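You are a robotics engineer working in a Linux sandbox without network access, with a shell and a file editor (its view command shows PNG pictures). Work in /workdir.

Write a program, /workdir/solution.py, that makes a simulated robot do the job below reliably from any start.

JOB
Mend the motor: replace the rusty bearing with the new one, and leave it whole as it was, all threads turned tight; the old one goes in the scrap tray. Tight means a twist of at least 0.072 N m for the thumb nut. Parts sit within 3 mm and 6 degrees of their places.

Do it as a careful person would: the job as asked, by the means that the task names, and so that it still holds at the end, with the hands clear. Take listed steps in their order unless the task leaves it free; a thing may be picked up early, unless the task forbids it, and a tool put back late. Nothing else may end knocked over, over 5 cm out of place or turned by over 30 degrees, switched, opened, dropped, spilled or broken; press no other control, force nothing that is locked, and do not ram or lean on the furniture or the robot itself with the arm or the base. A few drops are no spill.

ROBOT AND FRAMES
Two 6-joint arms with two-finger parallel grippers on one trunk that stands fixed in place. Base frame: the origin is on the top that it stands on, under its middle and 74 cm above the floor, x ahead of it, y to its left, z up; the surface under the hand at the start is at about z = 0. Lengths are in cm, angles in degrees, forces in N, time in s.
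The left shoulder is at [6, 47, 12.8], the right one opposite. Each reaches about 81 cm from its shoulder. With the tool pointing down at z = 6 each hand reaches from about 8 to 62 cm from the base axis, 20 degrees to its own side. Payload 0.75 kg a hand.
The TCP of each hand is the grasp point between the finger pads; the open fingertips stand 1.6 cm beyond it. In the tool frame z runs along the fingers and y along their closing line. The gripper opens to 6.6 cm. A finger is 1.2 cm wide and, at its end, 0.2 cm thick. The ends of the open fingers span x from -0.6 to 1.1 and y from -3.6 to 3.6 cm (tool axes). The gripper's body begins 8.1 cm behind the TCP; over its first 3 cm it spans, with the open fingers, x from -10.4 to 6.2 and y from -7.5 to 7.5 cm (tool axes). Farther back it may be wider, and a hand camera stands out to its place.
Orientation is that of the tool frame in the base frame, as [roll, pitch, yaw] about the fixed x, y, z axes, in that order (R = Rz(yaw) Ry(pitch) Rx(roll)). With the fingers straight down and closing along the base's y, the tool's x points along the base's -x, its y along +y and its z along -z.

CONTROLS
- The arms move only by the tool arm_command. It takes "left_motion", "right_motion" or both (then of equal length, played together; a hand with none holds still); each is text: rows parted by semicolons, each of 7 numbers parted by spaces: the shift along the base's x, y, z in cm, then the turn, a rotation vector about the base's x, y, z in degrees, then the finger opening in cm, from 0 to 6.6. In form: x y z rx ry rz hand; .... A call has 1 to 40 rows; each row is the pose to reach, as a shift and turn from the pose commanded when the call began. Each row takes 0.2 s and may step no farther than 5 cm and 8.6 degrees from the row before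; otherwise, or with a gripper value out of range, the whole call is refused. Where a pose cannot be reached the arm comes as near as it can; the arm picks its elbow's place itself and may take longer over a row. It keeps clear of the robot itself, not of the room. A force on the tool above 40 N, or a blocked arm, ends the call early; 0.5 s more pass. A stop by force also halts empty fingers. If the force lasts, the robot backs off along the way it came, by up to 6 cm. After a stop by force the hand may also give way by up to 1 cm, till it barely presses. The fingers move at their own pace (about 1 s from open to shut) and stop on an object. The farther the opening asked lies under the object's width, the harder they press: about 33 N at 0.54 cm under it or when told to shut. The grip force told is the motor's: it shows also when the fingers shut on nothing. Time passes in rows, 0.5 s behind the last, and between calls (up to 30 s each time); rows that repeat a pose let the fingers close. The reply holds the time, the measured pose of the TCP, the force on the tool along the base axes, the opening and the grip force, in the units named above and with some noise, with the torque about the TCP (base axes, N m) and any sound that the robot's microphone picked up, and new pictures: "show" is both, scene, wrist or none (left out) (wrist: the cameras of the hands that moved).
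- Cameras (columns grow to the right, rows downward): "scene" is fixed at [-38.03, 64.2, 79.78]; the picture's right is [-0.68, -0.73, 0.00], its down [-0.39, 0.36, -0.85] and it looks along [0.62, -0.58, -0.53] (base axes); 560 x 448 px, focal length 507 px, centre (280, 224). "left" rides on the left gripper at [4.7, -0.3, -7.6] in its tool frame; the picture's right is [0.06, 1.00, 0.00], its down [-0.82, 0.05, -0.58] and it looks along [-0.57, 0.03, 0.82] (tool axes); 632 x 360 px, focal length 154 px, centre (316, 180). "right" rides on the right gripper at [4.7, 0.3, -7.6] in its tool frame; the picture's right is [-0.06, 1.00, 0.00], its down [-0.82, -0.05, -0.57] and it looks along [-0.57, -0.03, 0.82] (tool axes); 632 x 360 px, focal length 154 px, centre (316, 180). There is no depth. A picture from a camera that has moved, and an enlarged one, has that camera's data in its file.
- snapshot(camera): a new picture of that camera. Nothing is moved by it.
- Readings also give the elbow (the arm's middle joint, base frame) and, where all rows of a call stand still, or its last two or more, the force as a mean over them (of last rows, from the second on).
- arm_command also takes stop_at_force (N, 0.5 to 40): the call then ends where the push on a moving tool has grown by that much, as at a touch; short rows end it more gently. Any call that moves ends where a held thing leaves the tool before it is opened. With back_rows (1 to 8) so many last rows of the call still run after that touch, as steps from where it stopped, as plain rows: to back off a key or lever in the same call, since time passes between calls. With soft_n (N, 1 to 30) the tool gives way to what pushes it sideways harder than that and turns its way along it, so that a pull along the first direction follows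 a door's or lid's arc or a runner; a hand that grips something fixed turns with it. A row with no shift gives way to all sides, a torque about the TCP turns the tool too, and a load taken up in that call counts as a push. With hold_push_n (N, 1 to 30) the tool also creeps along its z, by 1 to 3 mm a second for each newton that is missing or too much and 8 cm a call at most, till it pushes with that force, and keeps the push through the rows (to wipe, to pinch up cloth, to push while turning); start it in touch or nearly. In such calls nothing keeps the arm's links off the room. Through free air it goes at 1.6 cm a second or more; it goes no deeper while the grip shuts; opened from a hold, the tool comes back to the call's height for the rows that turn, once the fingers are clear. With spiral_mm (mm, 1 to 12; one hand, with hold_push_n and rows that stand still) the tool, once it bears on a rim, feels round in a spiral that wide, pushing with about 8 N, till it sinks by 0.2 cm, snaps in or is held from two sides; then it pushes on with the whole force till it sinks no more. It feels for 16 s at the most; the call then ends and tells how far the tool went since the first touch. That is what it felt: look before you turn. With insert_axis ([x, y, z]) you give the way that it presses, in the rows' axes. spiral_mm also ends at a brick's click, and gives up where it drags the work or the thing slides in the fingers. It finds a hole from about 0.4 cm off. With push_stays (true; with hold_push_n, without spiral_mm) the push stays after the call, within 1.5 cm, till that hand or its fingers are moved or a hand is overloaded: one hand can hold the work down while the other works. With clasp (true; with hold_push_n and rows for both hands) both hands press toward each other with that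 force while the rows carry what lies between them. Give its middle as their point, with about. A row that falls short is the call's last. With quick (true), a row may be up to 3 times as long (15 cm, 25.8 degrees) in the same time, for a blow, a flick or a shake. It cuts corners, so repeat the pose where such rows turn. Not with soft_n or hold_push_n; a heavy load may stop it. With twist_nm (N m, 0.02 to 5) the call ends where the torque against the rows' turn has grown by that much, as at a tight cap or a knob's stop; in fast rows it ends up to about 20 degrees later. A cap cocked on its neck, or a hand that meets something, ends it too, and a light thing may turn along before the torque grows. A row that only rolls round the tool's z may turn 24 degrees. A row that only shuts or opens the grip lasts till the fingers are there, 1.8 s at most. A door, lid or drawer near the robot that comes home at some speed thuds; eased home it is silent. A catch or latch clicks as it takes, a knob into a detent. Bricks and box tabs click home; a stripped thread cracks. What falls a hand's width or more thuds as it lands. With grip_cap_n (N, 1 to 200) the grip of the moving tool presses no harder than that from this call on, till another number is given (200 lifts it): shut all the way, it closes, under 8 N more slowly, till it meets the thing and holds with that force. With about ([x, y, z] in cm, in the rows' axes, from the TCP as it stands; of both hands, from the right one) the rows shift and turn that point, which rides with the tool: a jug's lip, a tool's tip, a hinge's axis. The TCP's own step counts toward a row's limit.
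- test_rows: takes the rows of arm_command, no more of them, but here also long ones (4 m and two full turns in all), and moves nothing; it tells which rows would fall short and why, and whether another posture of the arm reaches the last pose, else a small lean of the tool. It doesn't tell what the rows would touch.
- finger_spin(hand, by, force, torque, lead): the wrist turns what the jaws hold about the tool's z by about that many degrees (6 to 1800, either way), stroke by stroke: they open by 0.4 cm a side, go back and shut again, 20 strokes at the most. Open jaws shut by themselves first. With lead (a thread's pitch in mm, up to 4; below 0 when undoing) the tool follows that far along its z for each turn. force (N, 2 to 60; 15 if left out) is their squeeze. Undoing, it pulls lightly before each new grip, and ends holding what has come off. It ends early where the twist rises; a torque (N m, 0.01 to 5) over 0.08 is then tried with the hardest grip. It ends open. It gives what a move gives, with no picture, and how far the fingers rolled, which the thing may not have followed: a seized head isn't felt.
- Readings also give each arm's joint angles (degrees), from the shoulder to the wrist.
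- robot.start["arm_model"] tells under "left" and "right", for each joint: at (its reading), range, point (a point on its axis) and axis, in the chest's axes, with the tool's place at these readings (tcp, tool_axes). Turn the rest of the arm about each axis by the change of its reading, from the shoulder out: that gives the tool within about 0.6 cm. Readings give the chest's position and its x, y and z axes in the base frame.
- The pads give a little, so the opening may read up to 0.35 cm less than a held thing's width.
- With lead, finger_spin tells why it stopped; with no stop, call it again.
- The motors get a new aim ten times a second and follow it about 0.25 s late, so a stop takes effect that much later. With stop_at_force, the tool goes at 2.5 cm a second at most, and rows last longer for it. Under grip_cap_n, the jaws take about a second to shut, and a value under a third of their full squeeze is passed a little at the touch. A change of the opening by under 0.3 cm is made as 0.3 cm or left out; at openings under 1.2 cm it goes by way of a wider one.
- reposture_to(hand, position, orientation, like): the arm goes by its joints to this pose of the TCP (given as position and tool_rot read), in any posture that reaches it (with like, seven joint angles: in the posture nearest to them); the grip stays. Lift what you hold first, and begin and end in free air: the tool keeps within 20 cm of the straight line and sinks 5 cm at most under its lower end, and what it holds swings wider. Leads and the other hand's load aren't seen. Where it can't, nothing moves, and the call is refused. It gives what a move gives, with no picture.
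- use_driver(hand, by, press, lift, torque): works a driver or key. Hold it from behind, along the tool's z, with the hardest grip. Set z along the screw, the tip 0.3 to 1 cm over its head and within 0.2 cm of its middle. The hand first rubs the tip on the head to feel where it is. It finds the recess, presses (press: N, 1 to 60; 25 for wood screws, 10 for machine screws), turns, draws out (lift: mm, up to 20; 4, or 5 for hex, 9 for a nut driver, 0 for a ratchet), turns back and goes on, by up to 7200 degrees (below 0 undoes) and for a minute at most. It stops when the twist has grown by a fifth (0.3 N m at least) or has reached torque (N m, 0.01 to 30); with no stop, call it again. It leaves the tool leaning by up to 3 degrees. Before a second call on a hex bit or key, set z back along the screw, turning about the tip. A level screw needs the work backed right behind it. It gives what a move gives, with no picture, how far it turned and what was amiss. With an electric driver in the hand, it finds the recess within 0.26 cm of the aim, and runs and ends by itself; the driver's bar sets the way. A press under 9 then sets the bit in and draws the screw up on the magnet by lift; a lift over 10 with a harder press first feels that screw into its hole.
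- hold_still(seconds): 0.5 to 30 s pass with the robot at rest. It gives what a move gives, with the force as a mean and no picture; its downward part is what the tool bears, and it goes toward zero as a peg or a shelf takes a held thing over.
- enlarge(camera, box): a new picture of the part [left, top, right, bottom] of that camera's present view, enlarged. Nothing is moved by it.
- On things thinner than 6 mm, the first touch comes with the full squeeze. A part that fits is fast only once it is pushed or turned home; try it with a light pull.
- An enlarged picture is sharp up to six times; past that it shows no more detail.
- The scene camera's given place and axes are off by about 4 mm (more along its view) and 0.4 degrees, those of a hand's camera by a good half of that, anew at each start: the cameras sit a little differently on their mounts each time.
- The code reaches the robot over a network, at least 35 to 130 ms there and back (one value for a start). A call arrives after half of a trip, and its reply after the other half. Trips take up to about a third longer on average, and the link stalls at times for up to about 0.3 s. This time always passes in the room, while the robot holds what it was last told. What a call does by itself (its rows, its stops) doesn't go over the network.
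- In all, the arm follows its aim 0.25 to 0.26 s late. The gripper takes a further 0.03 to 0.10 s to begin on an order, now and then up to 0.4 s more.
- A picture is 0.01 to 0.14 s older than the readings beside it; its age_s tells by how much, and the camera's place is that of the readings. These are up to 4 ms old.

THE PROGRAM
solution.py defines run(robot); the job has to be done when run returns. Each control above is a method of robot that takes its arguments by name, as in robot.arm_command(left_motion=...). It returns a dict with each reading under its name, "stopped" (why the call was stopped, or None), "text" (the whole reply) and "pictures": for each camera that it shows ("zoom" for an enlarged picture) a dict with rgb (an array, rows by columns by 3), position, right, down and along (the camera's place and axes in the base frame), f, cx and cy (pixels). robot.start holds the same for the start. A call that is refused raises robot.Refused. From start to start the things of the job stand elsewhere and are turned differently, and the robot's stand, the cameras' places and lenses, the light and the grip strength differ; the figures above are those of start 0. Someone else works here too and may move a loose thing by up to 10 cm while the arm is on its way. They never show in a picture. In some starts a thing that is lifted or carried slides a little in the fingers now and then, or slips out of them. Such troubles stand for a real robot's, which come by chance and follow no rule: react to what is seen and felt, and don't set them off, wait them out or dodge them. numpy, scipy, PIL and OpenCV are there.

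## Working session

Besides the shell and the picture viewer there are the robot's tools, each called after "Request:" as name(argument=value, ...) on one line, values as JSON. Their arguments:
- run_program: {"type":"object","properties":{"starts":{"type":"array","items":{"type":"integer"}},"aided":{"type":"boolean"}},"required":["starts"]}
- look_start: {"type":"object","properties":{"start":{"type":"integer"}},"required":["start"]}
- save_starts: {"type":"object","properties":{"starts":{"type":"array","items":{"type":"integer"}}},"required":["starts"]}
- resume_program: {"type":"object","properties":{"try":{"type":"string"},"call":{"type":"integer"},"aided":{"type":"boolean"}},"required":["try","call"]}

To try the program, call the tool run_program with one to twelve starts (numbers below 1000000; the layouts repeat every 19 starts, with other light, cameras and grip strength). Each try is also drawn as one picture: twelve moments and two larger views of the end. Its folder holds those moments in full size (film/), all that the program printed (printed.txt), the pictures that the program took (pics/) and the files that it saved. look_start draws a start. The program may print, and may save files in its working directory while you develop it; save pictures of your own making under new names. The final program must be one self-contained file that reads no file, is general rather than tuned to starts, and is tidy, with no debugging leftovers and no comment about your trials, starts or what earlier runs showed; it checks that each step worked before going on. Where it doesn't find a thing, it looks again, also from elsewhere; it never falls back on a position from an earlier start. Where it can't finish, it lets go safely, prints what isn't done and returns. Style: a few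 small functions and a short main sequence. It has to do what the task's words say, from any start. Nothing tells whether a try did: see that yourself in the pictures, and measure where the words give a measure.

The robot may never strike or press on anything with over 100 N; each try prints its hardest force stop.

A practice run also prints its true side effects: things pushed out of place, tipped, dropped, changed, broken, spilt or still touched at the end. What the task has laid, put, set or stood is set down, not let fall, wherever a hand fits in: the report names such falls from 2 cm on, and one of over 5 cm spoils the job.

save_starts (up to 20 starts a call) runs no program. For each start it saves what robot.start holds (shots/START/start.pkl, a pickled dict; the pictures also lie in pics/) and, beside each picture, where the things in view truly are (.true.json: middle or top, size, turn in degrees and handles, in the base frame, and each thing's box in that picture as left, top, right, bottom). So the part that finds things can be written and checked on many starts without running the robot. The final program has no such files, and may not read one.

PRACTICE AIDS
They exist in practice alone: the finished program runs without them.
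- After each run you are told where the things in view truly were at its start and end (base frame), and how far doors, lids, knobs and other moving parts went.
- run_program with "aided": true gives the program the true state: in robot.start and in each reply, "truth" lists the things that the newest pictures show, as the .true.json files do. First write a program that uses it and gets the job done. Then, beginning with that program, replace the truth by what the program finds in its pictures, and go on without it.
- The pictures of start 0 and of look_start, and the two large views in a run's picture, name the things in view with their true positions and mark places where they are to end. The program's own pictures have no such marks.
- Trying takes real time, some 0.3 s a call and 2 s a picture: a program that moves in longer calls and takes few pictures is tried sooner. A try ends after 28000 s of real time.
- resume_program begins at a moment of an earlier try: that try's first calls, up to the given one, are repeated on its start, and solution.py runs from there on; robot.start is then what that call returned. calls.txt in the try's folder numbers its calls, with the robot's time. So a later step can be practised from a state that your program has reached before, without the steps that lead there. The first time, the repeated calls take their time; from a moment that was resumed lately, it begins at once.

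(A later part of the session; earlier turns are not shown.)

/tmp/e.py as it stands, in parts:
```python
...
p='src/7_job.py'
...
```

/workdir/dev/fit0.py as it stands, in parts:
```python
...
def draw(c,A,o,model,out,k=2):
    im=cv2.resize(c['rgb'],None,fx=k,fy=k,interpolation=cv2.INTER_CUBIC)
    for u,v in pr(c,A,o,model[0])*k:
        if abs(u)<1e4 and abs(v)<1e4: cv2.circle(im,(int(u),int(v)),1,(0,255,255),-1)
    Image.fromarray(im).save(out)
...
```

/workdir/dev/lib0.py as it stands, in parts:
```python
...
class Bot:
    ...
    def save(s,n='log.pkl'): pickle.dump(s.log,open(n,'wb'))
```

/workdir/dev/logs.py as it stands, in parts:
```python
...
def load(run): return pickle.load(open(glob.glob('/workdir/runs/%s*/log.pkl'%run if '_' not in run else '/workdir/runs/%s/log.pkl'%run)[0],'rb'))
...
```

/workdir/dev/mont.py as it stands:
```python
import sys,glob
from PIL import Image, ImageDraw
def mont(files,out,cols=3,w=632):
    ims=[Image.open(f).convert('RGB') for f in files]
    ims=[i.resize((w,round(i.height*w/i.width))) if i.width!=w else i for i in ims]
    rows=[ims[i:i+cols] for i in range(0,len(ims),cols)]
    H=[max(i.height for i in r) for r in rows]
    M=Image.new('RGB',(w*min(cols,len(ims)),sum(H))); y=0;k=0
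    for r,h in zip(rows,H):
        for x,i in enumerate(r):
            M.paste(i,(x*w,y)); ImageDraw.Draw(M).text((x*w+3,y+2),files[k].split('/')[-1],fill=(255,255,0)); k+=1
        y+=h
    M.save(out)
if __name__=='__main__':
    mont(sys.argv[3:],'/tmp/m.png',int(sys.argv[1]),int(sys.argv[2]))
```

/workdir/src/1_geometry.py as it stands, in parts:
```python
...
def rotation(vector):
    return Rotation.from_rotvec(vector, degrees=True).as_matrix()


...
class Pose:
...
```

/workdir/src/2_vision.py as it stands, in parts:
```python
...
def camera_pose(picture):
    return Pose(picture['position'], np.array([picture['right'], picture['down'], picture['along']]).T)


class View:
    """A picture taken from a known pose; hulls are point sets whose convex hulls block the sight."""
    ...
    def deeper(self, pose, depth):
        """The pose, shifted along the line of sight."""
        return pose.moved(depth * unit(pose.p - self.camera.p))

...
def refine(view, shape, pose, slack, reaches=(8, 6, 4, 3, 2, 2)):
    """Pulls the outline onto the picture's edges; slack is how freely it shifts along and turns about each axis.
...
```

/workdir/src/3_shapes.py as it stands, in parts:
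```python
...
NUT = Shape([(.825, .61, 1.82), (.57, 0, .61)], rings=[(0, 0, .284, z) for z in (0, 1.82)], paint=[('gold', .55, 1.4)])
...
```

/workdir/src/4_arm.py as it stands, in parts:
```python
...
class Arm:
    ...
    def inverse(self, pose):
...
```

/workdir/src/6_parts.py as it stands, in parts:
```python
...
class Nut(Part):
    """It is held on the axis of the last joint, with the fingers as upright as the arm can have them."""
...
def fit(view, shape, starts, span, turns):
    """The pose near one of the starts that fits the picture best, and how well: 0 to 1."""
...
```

```bash
cd /workdir; sed -n 900,1400p solution.py
```

```text
    if not best:
        raise Trouble(f'the hand has no room at the {part.name}')
    return best[1:]


def turned(part, pose, grips):
    """Options for best_grip: the turns of the pose that leave the part's look the same, with each grip."""
    turns = [turn for turn in range(-180, 180, 15) if turn % (part.shape.symmetry or 1) == 0]
    return [(pose.moved(turn=turn * Z), grip, abs(turn) / 10 + 10 * k) for k, grip in enumerate(grips) for turn in turns]


def choose_grip(bench, part):
    """Plans the grip for the part as it lies, if need be with the other arm; tells whether there is one."""
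    own = part.arm
    for part.arm in sorted(bench.arms, key=lambda arm: arm is not own):
        with suppress(Trouble):
            if part.lying():
                part.pose, part.grip = best_grip(bench, part, part.side_grips())
            elif part.on_motor():
                part.grip = part.plan_grip()
            else:
                grips = [part.plan_grip(lean) for lean in (0, 10, 20, -10, 30, -20)]
                part.pose, part.grip = best_grip(bench, part, turned(part, part.pose.upright(), grips))
            return True
    part.arm = own
    return False


def find(bench, part):
    """Brings the open fingers over the part and sees exactly where it is."""
    for _ in guesses(bench, part):
        for _ in range(3):
            if not choose_grip(bench, part):
                break
            arm, planned = bench.use(part.arm), part.pose
            arm.opening = part.opening
            arm.travel(part.hover(), LEVEL)
            if not look(arm, part, 2, part.turns(4), part.mislaid()):
                break
            if norm(part.pose.p - planned.p) < 1.2 and norm(rotvec(part.pose.R @ planned.R.T)) < 12:
                return
    raise Trouble(f'the {part.name} was not found')


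def close_in(part):
    """Lowers the open fingers round the part, for a close look."""
    part.arm.line(part.tool(.35), step=1.5)
    if not look(part.arm, part, .5):
        raise Trouble(f'the {part.name} is not between the fingers')


def grasp(part, tool):
    arm = part.arm
    arm.go(tool, within=.08)
    arm.fingers(0)
    if not -.36 < arm.width - part.width < .06:
        raise Trouble(f'the fingers did not get the {part.name}')
    arm.load = part


def see_in_hand(part):
    """Updates the grip from a look at the held part, which may have slid or swung between the fingers."""
    arm = part.arm
    part.pose = arm.pose @ part.grip.inverse()
    slid = [(arm.pose @ Pose(PAD, rotation(swing * Y)) @ Pose(-PAD) @ part.grip.inverse()).moved(-slide * Z)
            for swing in (0, -2, 2, -4, 4, -7, 7, -11, 11, -16, 16) for slide in np.arange(-.3, 1.5, .2)]
    if arm.width < part.width - .5 or not any(look(arm, part, span, part.turns(3, 6), slid) for span in (.4, 1)):
        raise Trouble(f'the {part.name} is not in the hand')
    part.grip = part.pose.inverse() @ arm.pose


def pull_off(part):
    """Draws a push fit off its seat."""
    arm, start = part.arm, part.arm.pose
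    for rise in np.arange(.5, 6, .5):
        arm.strain(start.moved(rise * Z), 8)
        if arm.pose.p[2] > start.p[2] + 2:
            return
    raise Trouble(f'the {part.name} does not come off')


def pick_up(bench, part):
    """Picks the part up, from the motor or from the table."""
    try:
        find(bench, part)
        close_in(part)
        if part.on_motor():
            part.seats_seen.setdefault(part.arm, part.pose)
        grasp(part, part.tool())
    except Trouble:
        part.blocked.append(part.arm.pose.R)
        raise
    arm, start, rest, part.blocked = part.arm, part.arm.pose, part.pose.p[2], []
    if part.on_motor() and part.pressing:
        pull_off(part)
    arm.line(start.moved(max(part.gates[0] + .7 - rest if part.on_motor() else 0, 1.8) * Z), step=1)
    see_in_hand(part)
    if part.pose.p[2] < rest + .35:
        let_go(part)
        raise Trouble(f'the {part.name} did not come up')


def take(bench, part):
    """Ends with the part in the hand, held from above; a nut that lay on its side is stood up first."""
    for _ in range(3):
        if part.arm.load is part:
            see_in_hand(part)
        else:
            pick_up(bench, part)
        if part.grip.R[2, 2] < -.7:
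            return
        stand_up(bench, part)
    raise Trouble(f'the {part.name} does not stand')


def let_go(part):
    """Opens the fingers from a part that has come to rest; tells whether it is still seen there."""
    arm = part.arm
    arm.relax()
    part.pose = arm.pose @ part.grip.inverse()
    arm.fingers(part.opening)
    arm.load = None
    return look(arm, part, .6)


def back_off(arm, rise=5):
    arm.line(arm.pose.moved(rise * Z))


def set_down(part, place):
    """Carries the held part to a place on the table or in the tray and lets go of it there."""
    arm = part.arm
    arm.travel((place @ part.grip).moved(4 * Z), part.level())
    see_in_hand(part)
    arm.go((place @ part.grip).moved(.8 * Z), within=.25)
    arm.push_down(3)
    if abs((arm.pose @ part.grip.inverse()).p[2] - place.p[2]) > .9:
        raise Trouble(f'the {part.name} did not come down on its place')
    let_go(part)
    back_off(arm)


def squared(part):
    """The turn of the upright part in which the fingers that hold it close along y."""
    return rotation((90 - heading(part.grip.R[:, 1])) * Z)


def parking_place(bench, part, attitude):
    """A bare place near the motor, with room for the hand; the attitude counts from the shoulder's direction."""
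    arm, heights = part.arm, bench.relief(part)
    feel, room = bench.feeler(heights, part.opening), bench.CELL * distance_transform_edt(heights == 0) - part.shape.radius
    worth = 10 * np.minimum(room, 3.5 + part.shape.height / 2) - bench.distances(bench.motor.p)
    for leeway, gap, turn in [(0, 2, 0), *product([5], (2, 1), (0, 40, -40, 80, -80))]:
        usable = (room > gap) & bench.parking_cells(arm, leeway)
        for place in bench.CELLS[usable][np.argsort(-worth[usable])][::3]:
            pose = Pose(place + part.shape.radius * norm(attitude[:2, 2]) * Z, rotation((arm.bearing(place) + turn) * Z) @ attitude)
            if feel(pose @ part.grip).min() > gap + 1 and arm.comfortable(pose @ part.grip):
                return pose
    raise Trouble(f'there is no room for the {part.name}')


def park(bench, part):
    set_down(part, parking_place(bench, part, squared(part)))


def stand_up(bench, nut):
    """Sets down a nut that is held from the side: so nearly upright that it rights itself, or else lying handier."""
    slant, sideways = np.degrees(np.arccos(-nut.grip.R[2, 2])), rotation(100 * Z)
    if slant < 74:
        attitude = sideways @ rotation((slant - 47) * Y) @ squared(nut)
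    else:
        attitude = min((R @ rotation(90 * Y) for R in (sideways, sideways.T)), key=lambda R: (R @ nut.grip.R)[0, 0])
    set_down(nut, parking_place(bench, nut, attitude))
# ---------------------------------------------------------------- the steps of the job

STROKE = 160      # the last joint turns a nut between minus and plus this angle
THREAD = 2400     # how far a nut is turned to be surely off its thread
TIGHT = .11       # N m: the twist asked for, and the last joint's friction on top


def on_shaft(bench, z, turn=0):
    return Pose(bench.motor.p + z * Z, rotation(turn * Z))


def first_candidate(bench, shape, turns=(0,)):
    return next(iter(bench.candidates(shape, turns)), Pose(bench.motor.p - 15 * X))


def prepare(bench):
    """Finds the motor, the tray and the new bearing, and shares the parts out between the arms."""
    bench.calibrate()
    bench.survey()
    tray, spare, arm = first_candidate(bench, TRAY, range(0, 180, 10)), first_candidate(bench, NEW_BEARING), bench.roomiest()
    seat = on_shaft(bench, 11.4)
    bench.add(Thing('scrap tray', TRAY, tray),
              Part('fan cowl', COWL, on_shaft(bench, COWL_SEAT), arm, 3.0, 8.78, (17.7, 14.2, 11.5), pressing=.8),
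              Part('collar', COLLAR, on_shaft(bench, 15.9), arm, 2.0, .3, (17.5,), pressing=1.1),
              Part('fan wheel', FAN, on_shaft(bench, 13.7), arm, 2.2, .55, (17.5,)),
              Part('rusty bearing', OLD_BEARING, seat, bench.nearest(seat, tray), 3.2, .2, (17.6,), pressing=1.6),
              Part('new bearing', NEW_BEARING, seat, bench.nearest(seat, spare), 3.2, .25, (17.5, 14.2), 2.2, 1.6, spare))


def locate_nuts(bench, fan):
    """Finds the three nuts, and so the turn of the end shield, from a look at their brass round the shaft."""
    arm, axis = bench.use(fan.arm), fan.target().upright(NUT_SEAT)
    bearing, arm.opening = arm.bearing(axis.p), WIDE
    for back in (4, 7, 2):
        arm.travel(Pose(arm.polar(arm.radius(axis.p) - back, bearing, LEVEL), pointing_down(bearing, 10)), LEVEL)
        view = arm.view_of(SHIELD, axis, 1.5)
        brass, turn = max((view.painted(NUT.paint, axis, studs(turn)).sum(), turn) for turn in range(-60, 60, 2))
        if brass > 1.2:
            return bench.add(Part('end shield', SHIELD, on_shaft(bench, 10.6, turn), arm, 4.3, 1.4, (17.6, 13.3)),
                             *[Nut(name, NUT, Pose(seat), bench.nearest(Pose(seat)), 1.7, .75, (13.8,), proud=.95)
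                               for name, seat in zip(NUTS, axis.p + studs(turn))])
    raise Trouble('the thumb nuts were not found')


def take_off(bench, part):
    take(bench, part)
    park(bench, part)


def measure_seat(bench, old, new):
    """Has the arm that will fit the new bearing see where the old one sits."""
    scrapper, old.arm = old.arm, new.arm
    try:
        find(bench, old)
        close_in(old)
        new.seats_seen[new.arm] = old.pose
        back_off(new.arm, 6)
    finally:
        old.arm = scrapper


def scrap(bench, part, tray):
    """Sets the part down in the middle of the tray."""
    def middle():
        return Pose((*tray.pose.p[:2], TRAY_FLOOR), part.pose.upright().R)

    def approach(rise):
        part.pose, _ = best_grip(bench, part, turned(part, middle(), [part.grip]), tray)
        part.arm.travel(part.tool(rise), part.level())
        return look(part.arm, tray, 3, tray.turns(6))

    take(bench, part)
    if not any(approach(12) and approach(5) for _ in guesses(bench, tray)):
        raise Trouble('the scrap tray was not found')
    set_down(part, middle())
    seen = look(part.arm, tray, 1, tray.turns(3, 6)) and look(part.arm, part, 1)
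    if not seen or norm(part.pose.p - middle().p) > 3.5:
        raise Trouble(f'the {part.name} is not in the tray')


def lower_onto_seat(part):
    """Threads the held part on and lets it sink as far as it goes lightly."""
    arm, seat = part.arm, part.target()
    *gates, last = [Pose(seat.p + (z - part.seat.p[2]) * Z, seat.R) for z in part.gates]
    arm.travel([*gates, last][0].moved(.7 * Z) @ part.grip, part.level())
    see_in_hand(part)
    for gate in gates:
        arm.go(gate @ part.grip)
        see_in_hand(part)
    for seek in (False, False, True):
        arm.go(last @ part.grip)
        arm.push_down(4, seek)
        see_in_hand(part)
        error = seat.inverse() @ part.pose
        cocked = part.shape is NEW_BEARING and error.tilt() > 2.5 and not seek
        if -.4 < error.p[2] < part.proud and norm(error.p[:2]) < .4 and not cocked:
            return
        last = last.moved(np.clip(.7 * (seat.p - part.pose.p) * (X + Y), -.15, .15))
    raise Trouble(f'the {part.name} did not slide on')


def pressing_point(part, R):
    """The middle of the part's top; on a bearing, which cocks easily, towards its high side and the fingertips' middle."""
    aside = np.clip(6 * part.pose.R[:, 2], -.7, .7) + .4 * R[:, 0]
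    return part.pose(part.shape.height * Z) - aside * (X + Y) * (part.shape is NEW_BEARING)


def press_home(part):
    """Presses on a push fit with both fingertips, ever harder, until it snaps in or goes no farther."""
    arm, seat, force = part.arm, part.target(), 4
    R = (seat.upright() @ part.plan_grip(3)).R
    above = Pose(pressing_point(part, R) + .4 * Z - R @ TIP_CORNER, R)
    home, aim = seat.p[2] + part.shape.height - (R @ TIP_CORNER)[2], above.p[:2]
    arm.line(above.moved(.6 * Z))
    arm.fingers(part.pressing)
    arm.go(above)
    while force < 41:
        before = arm.pose.p
        aim = np.clip(aim + .7 * (above.p - before)[:2], above.p[:2] - .4, above.p[:2] + .4)
        reply = arm.strain(Pose((*aim, max(before[2] - .3, home - .1)), R), -force)
        sunk = before[2] - arm.pose.p[2]
        ended = part.shape is NEW_BEARING and force > 21 and sunk < .03 and arm.pose.p[2] < home + .35
        if ended or reply['stopped'] or 'snap' in str(reply.get('heard')):
            break
        force += 3 * (sunk < .3)
    arm.relax()
    part.pose = Pose(seat.p + np.clip(arm.pose.p[2] - home - .15, 0, 2.5) * Z, seat.R)
    arm.line(above.moved(.3 * Z))


def seated(part):
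    """Whether the part, as seen last, sits as it or its old fellow did."""
    error = part.target().inverse() @ part.pose
    turn = rotvec(error.R) * (1, 1, part.shape.symmetry > 0)
    return norm(error.p[:2]) < .25 and abs(error.p[2]) < part.leeway and norm(turn) < 4.5


def put_on(bench, part):
    """Brings the part to its seat and makes sure that it is home."""
    clearance = part.shape.height - part.tips + 1
    take(bench, part)
    lower_onto_seat(part)
    let_go(part)
    for _ in range(3 if part.pressing else 0):
        back_off(part.arm, clearance)
        press_home(part)
        find(bench, part)
        close_in(part)
        if seated(part) or not part.on_motor():
            break
    back_off(part.arm, clearance)
    if not seated(part):
        raise Trouble(f'the {part.name} is not home')


def on_stud(bench, nut):
    """Whether the nut stands on its stud; if so, the open fingers are round it."""
    if nut.arm.load is nut or not nut.on_motor():
        return False
    find(bench, nut)
    if nut.lying() or norm(nut.pose.p - nut.target().p) > 1.2:
        return False
    close_in(nut)
    nut.seats_seen.setdefault(nut.arm, nut.pose)
    return True


def round_nut(nut):
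    """The pose of the tool round the nut on its stud, with the last joint as it stands."""
    arm, tool = nut.arm, nut.target().upright() @ nut.plan_grip()
    return tool @ Pose(R=rotation((arm.q[5] + arm.offsets[5] - arm.inverse(tool)[5]) * Z))


def take_hold(nut, roll):
    nut.arm.go(round_nut(nut).moved(.25 * Z), within=.3)
    nut.arm.roll(roll)
    grasp(nut, round_nut(nut))
    nut.arm.load = None


def release(nut):
    if nut.arm.width < nut.width - .6:
        raise Trouble(f'the fingers slipped off the {nut.name}')
    nut.arm.relax()
    nut.arm.fingers(nut.opening)


def stroke(nut, way):
    """Turns the nut by one stroke, to tighten (1) or to undo (-1); gives how far it went before it got tight."""
    take_hold(nut, -way * STROKE)
    nut.arm.roll(way * STROKE, may_stop=True, **(dict(pace=8.2, twist_nm=TIGHT) if way > 0 else {}))
    angle = way * nut.arm.q[5] + STROKE
    release(nut)
    return angle


def twist_home(nut):
    """Turns the nut on in small steps; tells whether it bore more than the twist that is asked for."""
    arm, borne = nut.arm, 0
    take_hold(nut, -20)
    for roll in range(-15, 51, 5):
        arm.roll(roll)
        borne += -arm.pose.R[:, 2] @ arm.reply[arm.side + '_wrist_torque'] > TIGHT
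        if borne == 4:
            break
    release(nut)
    return borne == 4


def undo(bench, nut):
    """Unscrews the nut and parks it."""
    if on_stud(bench, nut):
        nut.unwound = min(nut.unwound, THREAD - 600)
        for _ in range(14):
            if nut.unwound < THREAD:
                nut.unwound += stroke(nut, -1)
        nut.arm.roll(0)
        back_off(nut.arm, 2)
    take_off(bench, nut)


def do_up(bench, nut):
    """Sets the nut on its stud and turns it tight."""
    if not on_stud(bench, nut):
        take(bench, nut)
        lower_onto_seat(nut)
        if not let_go(nut):
            raise Trouble(f'the {nut.name} did not stay on its stud')
    tight = any(stroke(nut, 1) < 2 * STROKE - 10 and twist_home(nut) for _ in range(12))
    close_in(nut)
    back_off(nut.arm, 2.5)
    if not (tight and seated(nut)):
        raise Trouble(f'the {nut.name} is not tight')


def recover(bench):
    """After a trouble: takes the strain off the arm, notes what it lost, opens an empty hand and lifts it clear."""
    arm, part = bench.active, bench.active.load
    arm.relax()
    if part and arm.width < part.width - .5:
        lost = arm.pose @ part.grip.inverse()
        arm.load, part.pose = None, part.target() if norm((lost.p - part.seat.p)[:2]) < 2.5 else lost.upright(0)
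    if not arm.load and arm.width > arm.opening + .15:
        arm.fingers(min(arm.width + 1.3, WIDE))
    if arm.pose.p[2] < LEVEL - 1:
        back_off(arm, min(LEVEL - arm.pose.p[2], 8))


def persist(bench, step, *names):
    """Does a step, with new tries after troubles."""
    for tries_left in range(4, -1, -1):
        try:
            if tries_left < 4:
                recover(bench)
            return step(bench, *[bench.things[name] for name in names])
        except (Trouble, bench.robot.Refused):
            if not tries_left:
                raise


def give_up(bench):
    """Sets down what the hands hold and takes them away."""
    with suppress(Trouble, bench.robot.Refused):
        recover(bench)
        if bench.active.load:
            park(bench, bench.active.load)
        bench.rest()


NUTS = 'first thumb nut', 'second thumb nut', 'third thumb nut'
STEPS = [('find the motor', prepare),
         *[(f'take off the {name}', take_off, name) for name in ('fan cowl', 'collar', 'fan wheel')],
         ('find the thumb nuts', locate_nuts, 'fan wheel'),
         *[(f'undo the {name}', undo, name) for name in NUTS],
         ('take off the end shield', take_off, 'end shield'),
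         ('see how the bearing sits', measure_seat, 'rusty bearing', 'new bearing'),
         ('put the rusty bearing in the scrap tray', scrap, 'rusty bearing', 'scrap tray'),
         *[(f'fit the {name}', put_on, name) for name in ('new bearing', 'end shield')],
         *[(f'do up the {name}', do_up, name) for name in NUTS],
         *[(f'fit the {name}', put_on, name) for name in ('fan wheel', 'collar', 'fan cowl')],
         ('take the hands away', Bench.rest)]


def run(robot):
    bench = Bench(robot)
    for done, (_, *step) in enumerate(STEPS):
        try:
            persist(bench, *step)
        except (Trouble, robot.Refused) as trouble:
            give_up(bench)
            print(f'Stopped: {trouble}. Not done:', '; '.join(words for words, *_ in STEPS[done:]))
            return
    print('The motor has its new bearing and is whole again.')
```

```bash
cd /workdir; cat dev/a_.py; cat dev/logs.py; cat dev/hooks.py; cat dev/core.py; sed -n 770,800p runs/052_start55/calls.txt | cut -c1-200; cat runs/052_start55/pics/779*.json
```

```text
from logs import *
import glob
for r in sorted(glob.glob('/workdir/runs/04[79]*'))[7:]:
    A=load(r.split('/')[-1]); L=[e for e in A if e['tag']=='survey'][:7]
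    b=Bench.__new__(Bench); b.views=[unpack(e['view']) for e in L]; out=[]
    for name,shape,turns in (('fan cowl',MOTOR,range(-45,45,10)),('scrap tray',TRAY,range(0,180,10)),('new bearing',NEW_BEARING,(0,))):
        T=[t for e in A for t in e['truth'] if t['name']==name and 'centre' in t][0]['centre'][:2]
        f=[search(v,shape,Pose((20,0,0)),55,turns) for v in b.views]
        good=[s for p,s in f if norm(p.p[:2]-T)<4]; bad=[s for p,s in f if norm(p.p[:2]-T)>=4]
        out.append('%d %.2f/%.2f'%(len(good),sum(good),max(bad,default=0)))
    print(r[-2:],out,flush=True)
from core import *
def unpack(d):
    rgb=cv2.imdecode(d['jpg'],1)
    v=View(dict(rgb=rgb,f=d['f'],cx=d['centre'][0]+.5,cy=d['centre'][1]+.5),Pose(*d['camera']))
    v.free=np.unpackbits(d['free'])[:rgb.shape[0]*rgb.shape[1]].reshape(rgb.shape[:2]).astype(np.float32)
    gx, gy = cv2.Sobel(v.image, -1, 1, 0) / 8, cv2.Sobel(v.image, -1, 0, 1) / 8
    directions = np.dstack([(gx * gx - gy * gy).sum(2), 2 * (gx * gy).sum(2)])
    v.grain = cv2.GaussianBlur(directions * (v.free / ((gx * gx + gy * gy).sum(2) + 12))[..., None], (0, 0), 2)
    return v
def load(run): return pickle.load(open(glob.glob('/workdir/runs/%s*/log.pkl'%run if '_' not in run else '/workdir/runs/%s/log.pkl'%run)[0],'rb'))
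def trace(run): return pickle.load(open('/workdir/runs/%s/trace.pkl'%run,'rb'))
def mkarm(side):
    a=Arm.__new__(Arm); a.side=side; a.inward=-1 if side=='left' else 1; a.shoulder=np.array([6,-47*a.inward,12.8]); a.offsets=np.zeros(6); return a
# ======== DEV HOOKS ========
import pickle as _pk, time as _time, os as _os, sys as _sys, io as _io
np.set_printoptions(precision=2,suppress=True,linewidth=200)
LOG=[]; _R={}; _F=open('log.txt','a')
class Spy:
    def __init__(s,r): s._r=r; s.start=r.start; s.Refused=r.Refused; s.n=0; s.t=0; s.truth=r.start.get('truth')
    def __getattr__(s,name):
        if name.startswith('_'): raise AttributeError(name)
        def f(**k):
            try: r=getattr(s._r,name)(**k)
            except s.Refused as e: s.n+=1; say('REFUSED',name,str(e)[:200]); raise
            s.n+=1; s.t=r.get('time',s.t)
            if r.get('truth'): s.truth=r['truth']
            if r.get('stopped'): say('STOP',name,r['stopped'][:170])
            if r.get('heard'): say('HEARD',r['heard'])
            if 'spiral_mm' in k: say('SPIRAL',[l for l in r['text'].split('\n') if 'touch' in l or 'spiral' in l or 'felt' in l][:2])
            return r
        return f
def say(*a): print('%4d %6.1f'%(_R['r'].n,_R['r'].t),*a,file=_F,flush=True)
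def _pack(v): return dict(jpg=cv2.imencode('.jpg',v.rgb,[1,97,cv2.IMWRITE_JPEG_SAMPLING_FACTOR,0x111111])[1],free=np.packbits(v.free>.5),f=v.f,centre=v.centre,camera=(v.camera.p,v.camera.R))
def keep(tag,view,**k): LOG.append(dict(tag=tag,n=_R['r'].n,view=_pack(view),truth=_R['r'].truth,**k))
def flush(): _pk.dump(LOG,open('log.pkl','wb')); _pk.dump(TRACE,open('trace.pkl','wb'))
def _wrap(owner,name,after):
    old=getattr(owner,name) if isinstance(owner,type) else owner[name]
    def new(*a,**k):
        r=old(*a,**k)
        try: after(r,*a,**k)
        except Exception as e: say('HOOK',name,repr(e))
        return r
    setattr(owner,name,new) if isinstance(owner,type) else owner.__setitem__(name,new)
G=globals()
_wrap(G,'fit_motor',lambda r,view,*a:(say('motor',r[0].p,rotvec(r[0].R),'%.2f'%r[1])))
_wrap(G,'solve_calibration',lambda r,arms,sights,guess:(len(sights)%4==0 or r[1].max()>3) and say('solve',r[0].p,'%.2f'%heading(r[0].R[:,0]),[a.offsets for a in arms],r[1]))
_wrap(G,'fit',lambda r,view,*a,**k:_R.setdefault('fits',[]).append((view,*r)))
def _truth(name,p):
    key={'rusty bearing':'bearing','new bearing':'bearing'}.get(name,'nut' if 'nut' in name else name)
    T=[t for t in _R['r'].truth or [] if key in t['name'] and 'centre' in t]
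    if not T: return ''
    t=min(T,key=lambda t:norm(np.array(t['centre'][:2])-p[:2])); return 'true %s foot %.1f tilt %s yaw %s'%(t['centre'][:2],t['foot_top_z'][0],t['tilt'],t['yaw'])
def _look(r,arm,thing,span,turns=None,others=None):
    fits=_R.pop("fits"); alt=len(fits)>1 and fits[1][2]>fits[0][2]+.05; view,pose,share=fits[int(alt)]; shape=[k for k,v in G.items() if v is thing.shape]
    rel=arm.pose.inverse()(pose.p)
    say(('look' if r else 'MISS')+'*'*int(alt),thing.name,arm.side[0],span,pose.p,'tilt',np.round(np.degrees(pose.R[:2,2]),1),'yaw %.1f'%heading(pose.R[:,0]),'%.2f/%.2f'%(share,view.painted(thing.shape.paint,pose)[0]),'rel',rel,'w%.2f'%arm.width,_truth(thing.name,pose.p))
    keep('look',view,name=thing.name,shape=shape,pose=(pose.p,pose.R),share=share,ok=r,tool=(arm.pose.p,arm.pose.R),width=arm.width,span=span)
_wrap(G,'look',_look)
def _st(arm): return arm.pose.p,'F',np.array(arm.reply[arm.side+'_contact_force']),'w%.2f'%arm.width
_wrap(Arm,"go",lambda r,arm,t,*a,**k:(norm(arm.pose.p-t.p)>k.get('within',.06)+.12 or norm(rotvec(t.R@arm.pose.R.T))>2) and say('  go err',arm.pose.p-t.p,'%.1f'%norm(rotvec(t.R@arm.pose.R.T))))
_wrap(Arm,'push_down',lambda r,arm,*a,**k:say('  push_down',*_st(arm)))
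_wrap(Arm,'strain',lambda r,arm,t,f:say('  strain',f,'%.2f'%t.p[2],*_st(arm)))
_wrap(Arm,'roll',lambda r,arm,a,**k:arm.opening==0 and say('  roll',a,'%.0f'%arm.q[5],*_st(arm),'Tz',arm.reply[arm.side+'_wrist_torque'][2],'%.2f'%(-arm.pose.R[:,2]@arm.reply[arm.side+'_wrist_torque'])))
_wrap(G,'grasp',lambda r,part,tool:isinstance(part,Nut) or say('  grasp',*_st(part.arm)))
_wrap(G,'parking_place',lambda r,b,part,*a:say('  park',part.name,r.p))
_wrap(Bench,'survey',lambda r,b:([keep('survey',v) for v in b.views],say('survey')))
_T=Trouble.__init__
def _ti(s,*a): _T(s,*a); say('TROUBLE',*a); _R.setdefault('troubles',[]).append('%d %s'%(_R['r'].n,str(a[0]).replace("stopped in ","")[:44]))
Trouble.__init__=_ti
TRACE=[]
_send=Arm.send
def _tsend(arm,commands,may_stop=False,**o):
    a=(arm.command.copy(),arm.q.copy()); r=_send(arm,commands,may_stop,**o)
    TRACE.append(dict(n=_R['r'].n,side=arm.side,c0=a[0],q0=a[1],c1=arm.command.copy(),q1=arm.q.copy(),rows=len(commands),by=[_sys._getframe(k).f_code.co_name for k in (1,2,3,4)],opt=list(o),stopped=r['stopped'],load=arm.load and arm.load.name,opening=arm.opening,F=r[arm.side+'_contact_force'])); return r
Arm.send=_tsend
class _P(_pk.Pickler):
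    def persistent_id(s,o):
        if o is _R['r']: return 'robot'
        if isinstance(o,Shape): return [k for k,v in G.items() if v is o][0]
        if isinstance(o,type) and G.get(o.__name__) is o: return o.__name__
        if isinstance(o,View): return 'none'
class _U(_pk.Unpickler):
    def persistent_load(s,k): return _R['r'] if k=='robot' else G.get(k)
def run(robot):
    _R['r']=robot=Spy(robot); first=0
    if RESUME:
        bench,first,robot.n=_U(open('/workdir/runs/%s/ck%d.pkl'%RESUME,'rb')).load()
        for arm in bench.arms: arm.read(robot.start)
        PATCH(bench)
    else: bench=Bench(robot)
    try:
        for k,(name,step,*names) in list(enumerate(STEPS))[first:]:
            say('=====',k,name); persist(bench,G.get(step.__name__,step),*names); _P(open('ck%d.pkl'%robot.n,'wb')).dump((bench,k+1,robot.n))
            if str(k)==UNTIL: break
        print('finished',name,robot.n,robot.t)
    except (Trouble,robot.Refused) as e: print('GAVE UP in',name,e); give_up(bench)
    finally: flush(); print(_R.get('troubles',[])[:8])
RESUME=None; UNTIL=None
def PATCH(bench):
    bench.__dict__.setdefault('active',min(bench.arms,key=lambda a:a.pose.p[2]))
    for t in bench.things.values():
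        if isinstance(t,Part): t.__dict__.setdefault("proud",.95 if 'nut' in t.name else 2.2 if 'new' in t.name else .55)
import glob,pickle,sys,json,time
sys.path.insert(0,'/workdir/dev')
for f in sorted(glob.glob('/workdir/src/[0-9]*.py')): exec(compile(open(f).read(),f,'exec'))
from see import sheet
import kin
np.set_printoptions(precision=2,suppress=True,linewidth=200)
def draw(view,items,k=1,gap=6):
    im=cv2.resize(view.rgb,None,fx=k,fy=k,interpolation=cv2.INTER_CUBIC)
    cs,_=cv2.findContours((view.free<.5).astype(np.uint8),cv2.RETR_LIST,cv2.CHAIN_APPROX_NONE); cv2.drawContours(im,[c*k for c in cs],-1,(255,0,255),1)
    for shape,pose in items:
        for u,v in (view.edges(shape,pose,gap)[1]+.5)*k-.5:
            if abs(u)<1e4 and abs(v)<1e4: cv2.circle(im,(int(round(u*4)),int(round(v*4))),4,(0,255,255),-1,cv2.LINE_AA,2)
    return im
def bundle(make,g,items,sig=.15,iters=4,slack=(2,2,2,5,5,5),reaches=(4,3,2,2),least=.4,fixed=()):
    """items: [view,pose(,slack)]; g: parameters; make(g)->Shape"""
    from scipy.spatial import cKDTree
    keys=[k for k in g if k not in fixed]; g0=dict(g)
    for it in range(iters):
        H=np.eye(len(keys))/sig**2; b=-np.array([g[k]-g0[k] for k in keys])/sig**2; sc=[]; rms=[]
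        for item in items:
            view,pose=item[:2]; sl=np.array(item[2] if len(item)>2 else slack,float); sh=make(g)
            pose,s=refine(view,sh,pose,sl,reaches); item[1]=pose; sc.append(s)
            if s<least: continue
            P,uv,n=view.edges(sh,pose,4); r,w,_=nearest_edges(view,uv,n,reaches[-1]); w=w/(1+(3*r/reaches[-1])**2)**2/4
            J=np.stack([((view.project(pose.moved(d[:3],d[3:])(P))-uv)*n).sum(1)/1e-3 for d in 1e-3*np.eye(6)],1)
            eye=pose.inverse()(view.camera.p); gap=.25*view.pixel_size(pose.p); P1=sh.outline(eye,gap)[0]; a=P1[cKDTree(P1).query(P)[1]]; G=[]
            for k in keys:
                P2=make({**g,k:g[k]+.02}).outline(eye,gap)[0]; d,i=cKDTree(P2).query(a)
                G.append(((view.project(pose(P2[i]))-view.project(pose(a)))*n).sum(1)/.02*(d<.06))
            G=np.array(G).T; A=np.linalg.inv(J.T@(J*w[:,None])+np.diag(1/sl**2)); B=J.T@(G*w[:,None])
            H+=G.T@(G*w[:,None])-B.T@A@B; b+=G.T@(w*r)-B.T@A@(J.T@(w*r)); rms.append(np.sqrt((w*r*r).sum()/w.sum()))
        g={**g,**{k:g[k]+x for k,x in zip(keys,np.linalg.solve(H,b))}}
        if it>=iters-2: print(it,{k:round(float(v),3) for k,v in g.items()},'score',np.round(sc,2),'rms %.2f'%np.median(rms))
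    return g
770 1030.2 s reposture_to
771 1031.2 s arm_command
772 1031.3 s enlarge
773 1033.1 s arm_command
774 1033.8 s arm_command
775 1033.9 s enlarge
776 1035.3 s arm_command
777 1037.0 s arm_command
778 1037.8 s arm_command
779 1038.8 s hold_still
780 1039.6 s reposture_to
781 1040.9 s arm_command
782 1044.1 s arm_command
783 1045.9 s arm_command
784 1045.9 s enlarge
785 1049.0 s arm_command
786 1050.2 s arm_command
787 1050.9 s arm_command
788 1051.0 s snapshot
789 1052.2 s arm_command
790 1053.0 s arm_command
791 1053.1 s enlarge
792 1054.6 s arm_command
793 1054.7 s enlarge
794 1056.4 s arm_command
795 1057.2 s arm_command
796 1057.2 s enlarge
797 1058.9 s arm_command
798 1059.9 s arm_command
799 1060.7 s arm_command
800 1060.7 s snapshot
{"position": [3.31, 24.02, 13.25], "right": [0.9999, 0.0144, -0.0028], "down": [0.0134, -0.8182, 0.5747], "along": [0.0059, -0.5747, -0.8184], "f": 649.4, "cx": 328.6, "cy": 363.3, "age_s": 0.047}
```

```bash
cd /workdir; ls runs/052_start55/pics | grep png | awk -F_ '$1>=740 && $1<=830' | tr '\n' ' '; sed -n 735,772p runs/052_start55/calls.txt | tr '\n' ';'; cat dev/show.py; cat runs/052_start55/printed.txt | cut -c1-1500; ls runs/052_start55
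```

```text
773_zoom.png 779_zoom.png 783_left.png 787_zoom.png 789_zoom.png 792_zoom.png 796_left.png 799_left.png 802_left.png 808_right.png 811_right.png 814_right.png 815_scene.png 820_zoom.png 827_zoom.png 830_zoom.png 735 991.4 s arm_command;736 992.1 s arm_command;737 992.2 s enlarge;738 994.1 s arm_command;739 995.1 s arm_command;740 995.9 s arm_command;741 995.9 s snapshot;742 998.3 s arm_command;743 999.1 s arm_command;744 999.2 s snapshot;745 1001.6 s arm_command;746 1002.4 s arm_command;747 1002.4 s snapshot;748 1003.5 s hold_still;749 1004.3 s reposture_to;750 1007.9 s arm_command;751 1008.9 s arm_command;752 1009.6 s arm_command;753 1009.7 s snapshot;754 1012.1 s arm_command;755 1012.9 s arm_command;756 1012.9 s snapshot;757 1015.4 s arm_command;758 1016.2 s arm_command;759 1016.3 s snapshot;760 1016.4 s snapshot;761 1018.2 s hold_still;762 1019.0 s reposture_to;763 1022.2 s arm_command;764 1023.0 s arm_command;765 1023.0 s enlarge;766 1024.6 s arm_command;767 1027.6 s arm_command;768 1028.4 s arm_command;769 1029.5 s hold_still;770 1030.2 s reposture_to;771 1031.2 s arm_command;772 1031.3 s enlarge;import sys; sys.path.insert(0,'/workdir/dev')
from logs import *
from PIL import Image
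def show(run,ns,cols=2,gamma=.7):
    ims=[]
    for e in load(run):
        if e['n'] in ns and 'pose' in e:
            v=unpack(e['view']); v.rgb=(255*(v.rgb/255.)**gamma).astype(np.uint8); im=draw(v,[(globals()[e['shape'][0]],Pose(*e['pose']))])
            cv2.putText(im,'%d %s %.2f'%(e['n'],e['name'],e['share']),(5,15),0,.5,(255,255,0)); ims.append(cv2.resize(im,(632,360)))
    while len(ims)%cols: ims.append(0*ims[0])
    Image.fromarray(np.vstack([np.hstack(ims[i:i+cols]) for i in range(0,len(ims),cols)])).save('/tmp/m.png')
if __name__=='__main__': show(sys.argv[1],[int(a) for a in sys.argv[2:]],2 if len(sys.argv)<7 else 3)
Stopped: the second thumb nut was not found. Not done: do up the second thumb nut; do up the third thumb nut; fit the fan wheel; fit the collar; fit the fan cowl; take the hands away
calls.txt
film
film.png
pics
printed.txt
solution.py
```

```bash
cd /workdir; ls runs/052_start55/pics | grep png | tr '\n' ' '; sed -n 700,740p runs/052_start55/calls.txt | tr '\n' ';'; wc -l runs/052_start55/calls.txt
```

```text
000_left.png 000_right.png 000_scene.png 016_right.png 017_zoom.png 026_left.png 027_zoom.png 030_left.png 034_left.png 041_right.png 044_right.png 045_scene.png 050_zoom.png 053_zoom.png 055_zoom.png 058_zoom.png 068_zoom.png 071_zoom.png 073_zoom.png 076_zoom.png 088_left.png 091_left.png 095_left.png 1000_right.png 1001_scene.png 1006_zoom.png 1013_zoom.png 1016_zoom.png 1019_zoom.png 1028_zoom.png 102_right.png 1032_left.png 1035_zoom.png 1037_zoom.png 1040_zoom.png 1044_left.png 1047_left.png 1050_left.png 1056_right.png 105_right.png 1060_right.png 1063_right.png 1064_scene.png 1069_zoom.png 1076_zoom.png 1079_zoom.png 1082_zoom.png 109_right.png 110_scene.png 117_zoom.png 119_zoom.png 128_zoom.png 133_zoom.png 141_zoom.png 148_zoom.png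 150_zoom.png 163_zoom.png 167_zoom.png 176_zoom.png 183_zoom.png 185_zoom.png 190_zoom.png 195_zoom.png 202_zoom.png 208_zoom.png 211_zoom.png 213_zoom.png 278_zoom.png 280_zoom.png 285_zoom.png 290_zoom.png 298_zoom.png 304_zoom.png 306_zoom.png 375_zoom.png 378_zoom.png 382_zoom.png 387_zoom.png 394_zoom.png 406_zoom.png 408_zoom.png 466_zoom.png 468_zoom.png 472_zoom.png 476_zoom.png 483_zoom.png 495_zoom.png 498_zoom.png 502_zoom.png 507_zoom.png 514_zoom.png 526_zoom.png 528_zoom.png 531_zoom.png 533_zoom.png 542_zoom.png 546_zoom.png 548_zoom.png 550_zoom.png 558_zoom.png 560_zoom.png 561_zoom.png 566_zoom.png 568_zoom.png 572_zoom.png 576_zoom.png 582_zoom.png 596_zoom.png 599_zoom.png 623_zoom.png 625_zoom.png 637_zoom.png 639_zoom.png 643_zoom.png 648_zoom.png 659_zoom.png 664_zoom.png 667_zoom.png 674_zoom.png 676_zoom.png 681_zoom.png 686_zoom.png 693_zoom.png 696_zoom.png 773_zoom.png 779_zoom.png 783_left.png 787_zoom.png 789_zoom.png 792_zoom.png 796_left.png 799_left.png 802_left.png 808_right.png 811_right.png 814_right.png 815_scene.png 820_zoom.png 827_zoom.png 830_zoom.png 839_zoom.png 843_left.png 846_zoom.png 848_zoom.png 851_zoom.png 855_left.png 858_left.png 861_left.png 868_right.png 871_right.png 874_right.png 875_scene.png 880_zoom.png 887_zoom.png 890_zoom.png 893_zoom.png 902_zoom.png 906_left.png 909_zoom.png 911_zoom.png 914_zoom.png 918_left.png 921_left.png 924_left.png 931_right.png 934_right.png 937_right.png 938_scene.png 943_zoom.png 950_zoom.png 953_zoom.png 956_zoom.png 965_zoom.png 969_left.png 972_zoom.png 974_zoom.png 977_zoom.png 981_left.png 984_left.png 987_left.png 994_right.png 997_right.png 700 952.7 s arm_command;701 953.4 s arm_command;702 954.4 s arm_command;703 957.8 s arm_command;704 958.8 s hold_still;705 959.6 s reposture_to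;706 960.6 s arm_command;707 961.6 s arm_command;708 963.4 s arm_command;709 964.1 s arm_command;710 965.1 s arm_command;711 965.9 s arm_command;712 966.6 s arm_command;713 967.4 s arm_command;714 968.2 s arm_command;715 969.0 s arm_command;716 969.7 s arm_command;717 970.7 s arm_command;718 971.7 s arm_command;719 971.7 s enlarge;720 972.7 s arm_command;721 974.4 s arm_command;722 977.0 s arm_command;723 978.7 s arm_command;724 980.5 s arm_command;725 980.6 s enlarge;726 983.6 s arm_command;727 984.8 s arm_command;728 985.7 s arm_command;729 985.7 s snapshot;730 987.0 s arm_command;731 987.7 s arm_command;732 987.8 s enlarge;733 989.4 s arm_command;734 989.5 s enlarge;735 991.4 s arm_command;736 992.1 s arm_command;737 992.2 s enlarge;738 994.1 s arm_command;739 995.1 s arm_command;740 995.9 s arm_command;1026 runs/052_start55/calls.txt
```

```bash
cd /workdir; P=runs/052_start55/pics; python3 dev/mont.py 2 632 $P/387_zoom.png $P/394_zoom.png $P/779_zoom.png $P/787_zoom.png $P/789_zoom.png $P/839_zoom.png
```

```text
(no output)
```

View /tmp/m.png

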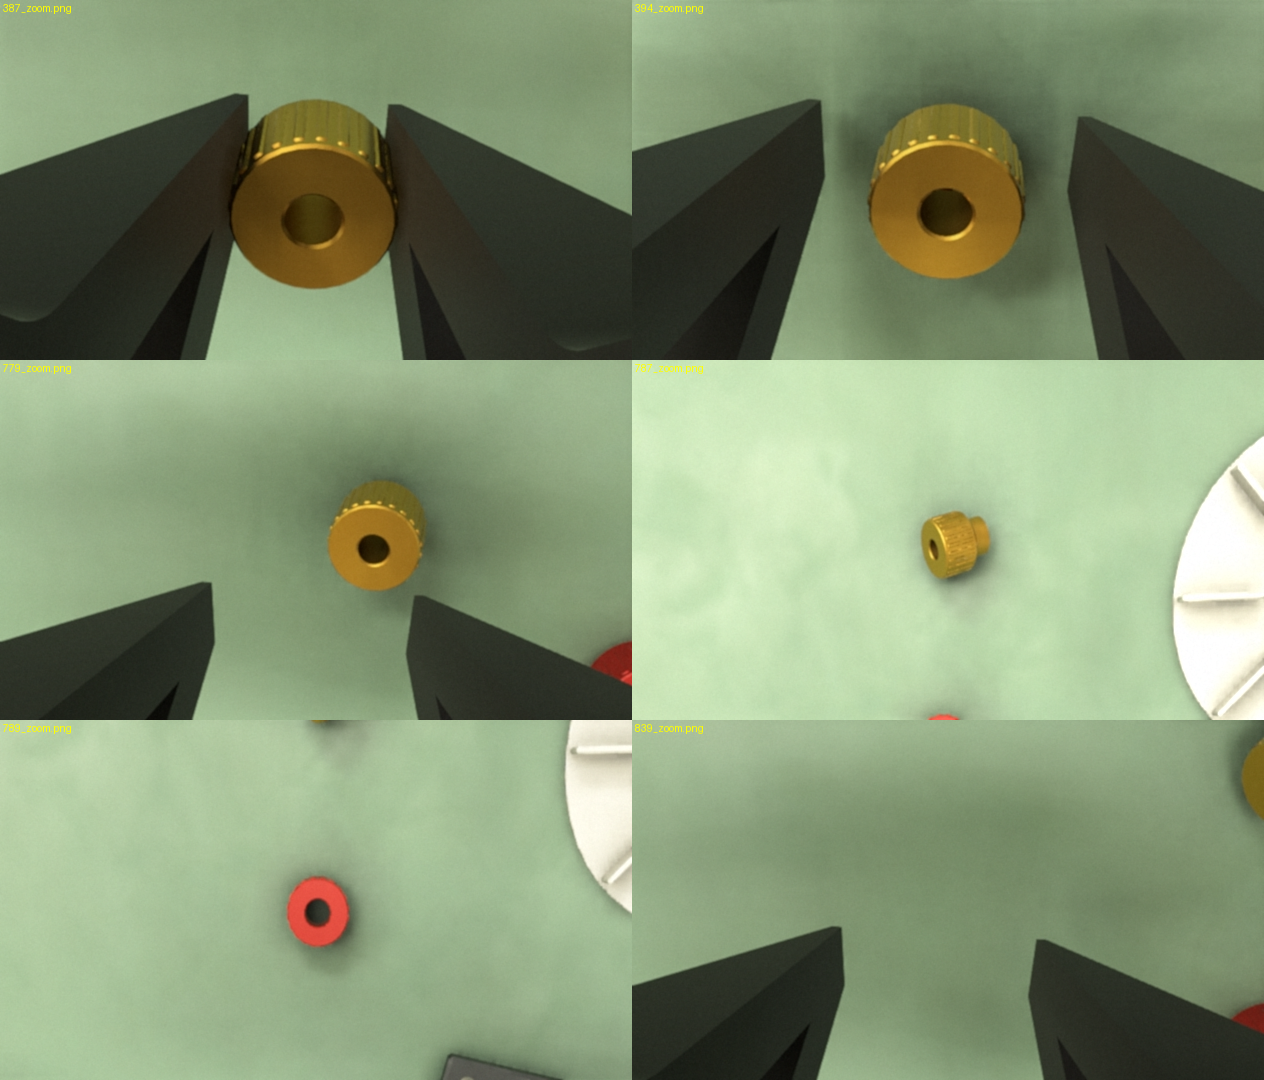

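```bash
cd /workdir/dev; cat > a_.py <<'E'
from logs import *
from PIL import Image
def pic(run,n):
    f=glob.glob('/workdir/runs/%s/pics/%03d_*.png'%(run,n))[0]; d=json.load(open(f[:-4]+'.json')); d['rgb']=np.array(Image.open(f).convert('RGB')); return View(d,camera_pose(d))
ims=[]
for n in (779,787,846,909,820):
    v=pic('052_start55',n)
    g=v.colours['gold']; ys,xs=np.nonzero(g>.5); 
    if not len(xs): print(n,'no gold'); continue
    u=np.array([np.median(xs),np.median(ys)])
    ray=v.camera.R@np.r_[(u-v.centre)/v.f,1]; p=v.camera.p+ray*(1-v.camera.p[2])/ray[2]; p[2]=0
    nut=Nut.__new__(Nut); nut.pose=Pose(p); nut.shape=NUT
    print(n,p,'upright',fit(v,NUT,[v.deeper(nut.pose,d) for d in (0,-.3,.3,-.7,.7)],2,(0,))[1])
    for tilt in (90,67):
        mid=nut.pose(Nut.HEAD.p)+(.825-1.2)*Z
        st=[Pose(mid,rotation(t*Z)@rotation(tilt*Y))@Nut.HEAD.inverse() for t in range(0,360,15)]
        pose,s=fit(v,NUT,st,2.5,(0,)); p2,s2=refine(v,NUT,pose,(.5,.5,.5,8,8,8))
        print('  ',tilt,'%.2f'%s,pose.p,'%.1f'%pose.tilt(),'free: %.2f %.1f'%(s2,p2.tilt()))
        if n==787: ims.append(draw(v,[(NUT,pose)],2,3)[200:560,330:950])
Image.fromarray(np.hstack(ims)).save('/tmp/m.png')
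E
python3 a_.py
```

```text
779 [ 4.29 19.79  0.  ] upright 0.3826086956521739
   90 0.31 [ 3.45 19.49  1.08] 89.9 free: 0.31 90.2
   67 0.34 [ 4.01 18.75  0.57] 66.9 free: 0.34 66.4
787 [ 9.22 21.8   0.  ] upright 0.5652173913043478
   90 0.56 [ 9.59 20.81  0.82] 89.8 free: 0.61 87.3
   67 0.53 [10.08 22.31  0.33] 66.8 free: 0.55 66.5
846 [ 9.23 21.81  0.  ] upright 0.5217391304347826
   90 0.50 [ 8.38 21.28  0.9 ] 90.3 free: 0.50 91.5
   67 0.55 [10.07 22.35  0.26] 67.0 free: 0.57 66.8
909 [ 9.22 21.8   0.  ] upright 0.5714285714285714
   90 0.54 [ 9.64 20.81  0.86] 89.7 free: 0.53 86.8
   67 0.55 [10.09 22.29  0.31] 66.9 free: 0.55 66.6
820 [ 9.24 21.84  0.  ] upright 0.5428571428571428
   90 0.48 [ 8.36 21.38  0.86] 90.1 free: 0.49 91.7
   67 0.55 [10.07 22.41  0.34] 66.9 free: 0.55 66.8
```

```bash
cd /workdir/dev; cat > a_.py <<'E'
from logs import *
from PIL import Image
def pic(run,n):
    f=glob.glob('/workdir/runs/%s/pics/%03d_*.png'%(run,n))[0]; d=json.load(open(f[:-4]+'.json')); d['rgb']=np.array(Image.open(f).convert('RGB')); return View(d,camera_pose(d))
ims=[]
for n in (394,779,787):
    v=pic('052_start55',n)
    g=v.colours['gold']; ys,xs=np.nonzero(g>.5); 
    u=np.array([np.median(xs),np.median(ys)])
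    ray=v.camera.R@np.r_[(u-v.centre)/v.f,1]; p=v.camera.p+ray*(1-v.camera.p[2])/ray[2]; p[2]=0
    nut=Nut.__new__(Nut); nut.pose=Pose(p); nut.shape=NUT
    print(n,v.rgb.shape,v.f,v.camera.p)
    for tilt in ((0,) if n<780 else (90,80,67,55)):
        mid=nut.pose(Nut.HEAD.p)+(.825-1.2)*Z*(tilt>0); best=[]
        for d in np.arange(-4,4.1,.5):
            st=[v.deeper(Pose(mid,rotation(t*Z)@rotation(tilt*Y))@Nut.HEAD.inverse(),d) for t in range(0,360 if tilt else 1,15)]
            pose,s=fit(v,NUT,st,1.5,(0,)); p2,s2=refine(v,NUT,pose,(.5,.5,.5,8,8,8)); best.append((s,d,pose,s2,p2))
        s,d,pose,s2,p2=max(best,key=lambda b:b[0])
        print('  ',tilt,d,'%.2f'%s,pose.p,'%.1f'%pose.tilt(),'free: %.2f %.1f'%(s2,p2.tilt()),np.array([b[0] for b in best]))
        c=(2*u).astype(int); im=draw(v,[(NUT,pose)],2,3); h=220 if n<780 else 110; im=np.pad(im,((300,300),(300,300),(0,0)))[c[1]+300-h:c[1]+300+h,c[0]+300-h:c[0]+300+h]
        ims.append(cv2.resize(im,(440,440)))
Image.fromarray(np.vstack([np.hstack(ims[:3]),np.hstack(ims[3:])])).save('/tmp/m.png')
E
python3 a_.py
```

```text
394 (360, 632, 3) 825.6 [ 3.21 23.5   9.8 ]
   0 0.0 0.77 [ 3.03 19.32 -0.08] 0.7 free: 0.77 0.8 [0.13 0.14 0.23 0.24 0.23 0.46 0.77 0.77 0.77 0.76 0.75 0.76 0.2  0.26 0.27 0.3  0.31]
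779 (360, 632, 3) 649.4 [ 3.31 24.02 13.25]
   0 1.0 0.46 [ 4.2  19.58 -0.76] 0.1 free: 0.71 9.7 [0.09 0.09 0.26 0.24 0.21 0.3  0.34 0.37 0.38 0.37 0.46 0.38 0.31 0.22 0.25 0.25 0.25]
787 (360, 632, 3) 924.8 [ 9.78 18.29 35.54]
   90 -2.0 0.56 [ 8.52 20.99  2.82] 90.1 free: 0.56 90.1 [0.56 0.52 0.51 0.53 0.56 0.5  0.52 0.55 0.56 0.48 0.48 0.51 0.48 0.48 0.48 0.54 0.53]
   80 3.0 0.58 [ 8.79 22.83 -2.43] 80.1 free: 0.59 80.8 [0.44 0.45 0.46 0.36 0.44 0.39 0.43 0.45 0.45 0.42 0.47 0.48 0.46 0.57 0.58 0.52 0.49]
   67 1.5 0.70 [10.02 22.45 -1.06] 66.5 free: 0.71 65.6 [0.5  0.45 0.46 0.52 0.45 0.49 0.47 0.53 0.53 0.61 0.66 0.7  0.68 0.53 0.49 0.51 0.48]
   55 3.0 0.55 [ 9.03 22.75 -2.86] 55.1 free: 0.58 55.2 [0.47 0.39 0.4  0.43 0.45 0.45 0.5  0.5  0.48 0.46 0.5  0.54 0.52 0.54 0.55 0.47 0.48]
```

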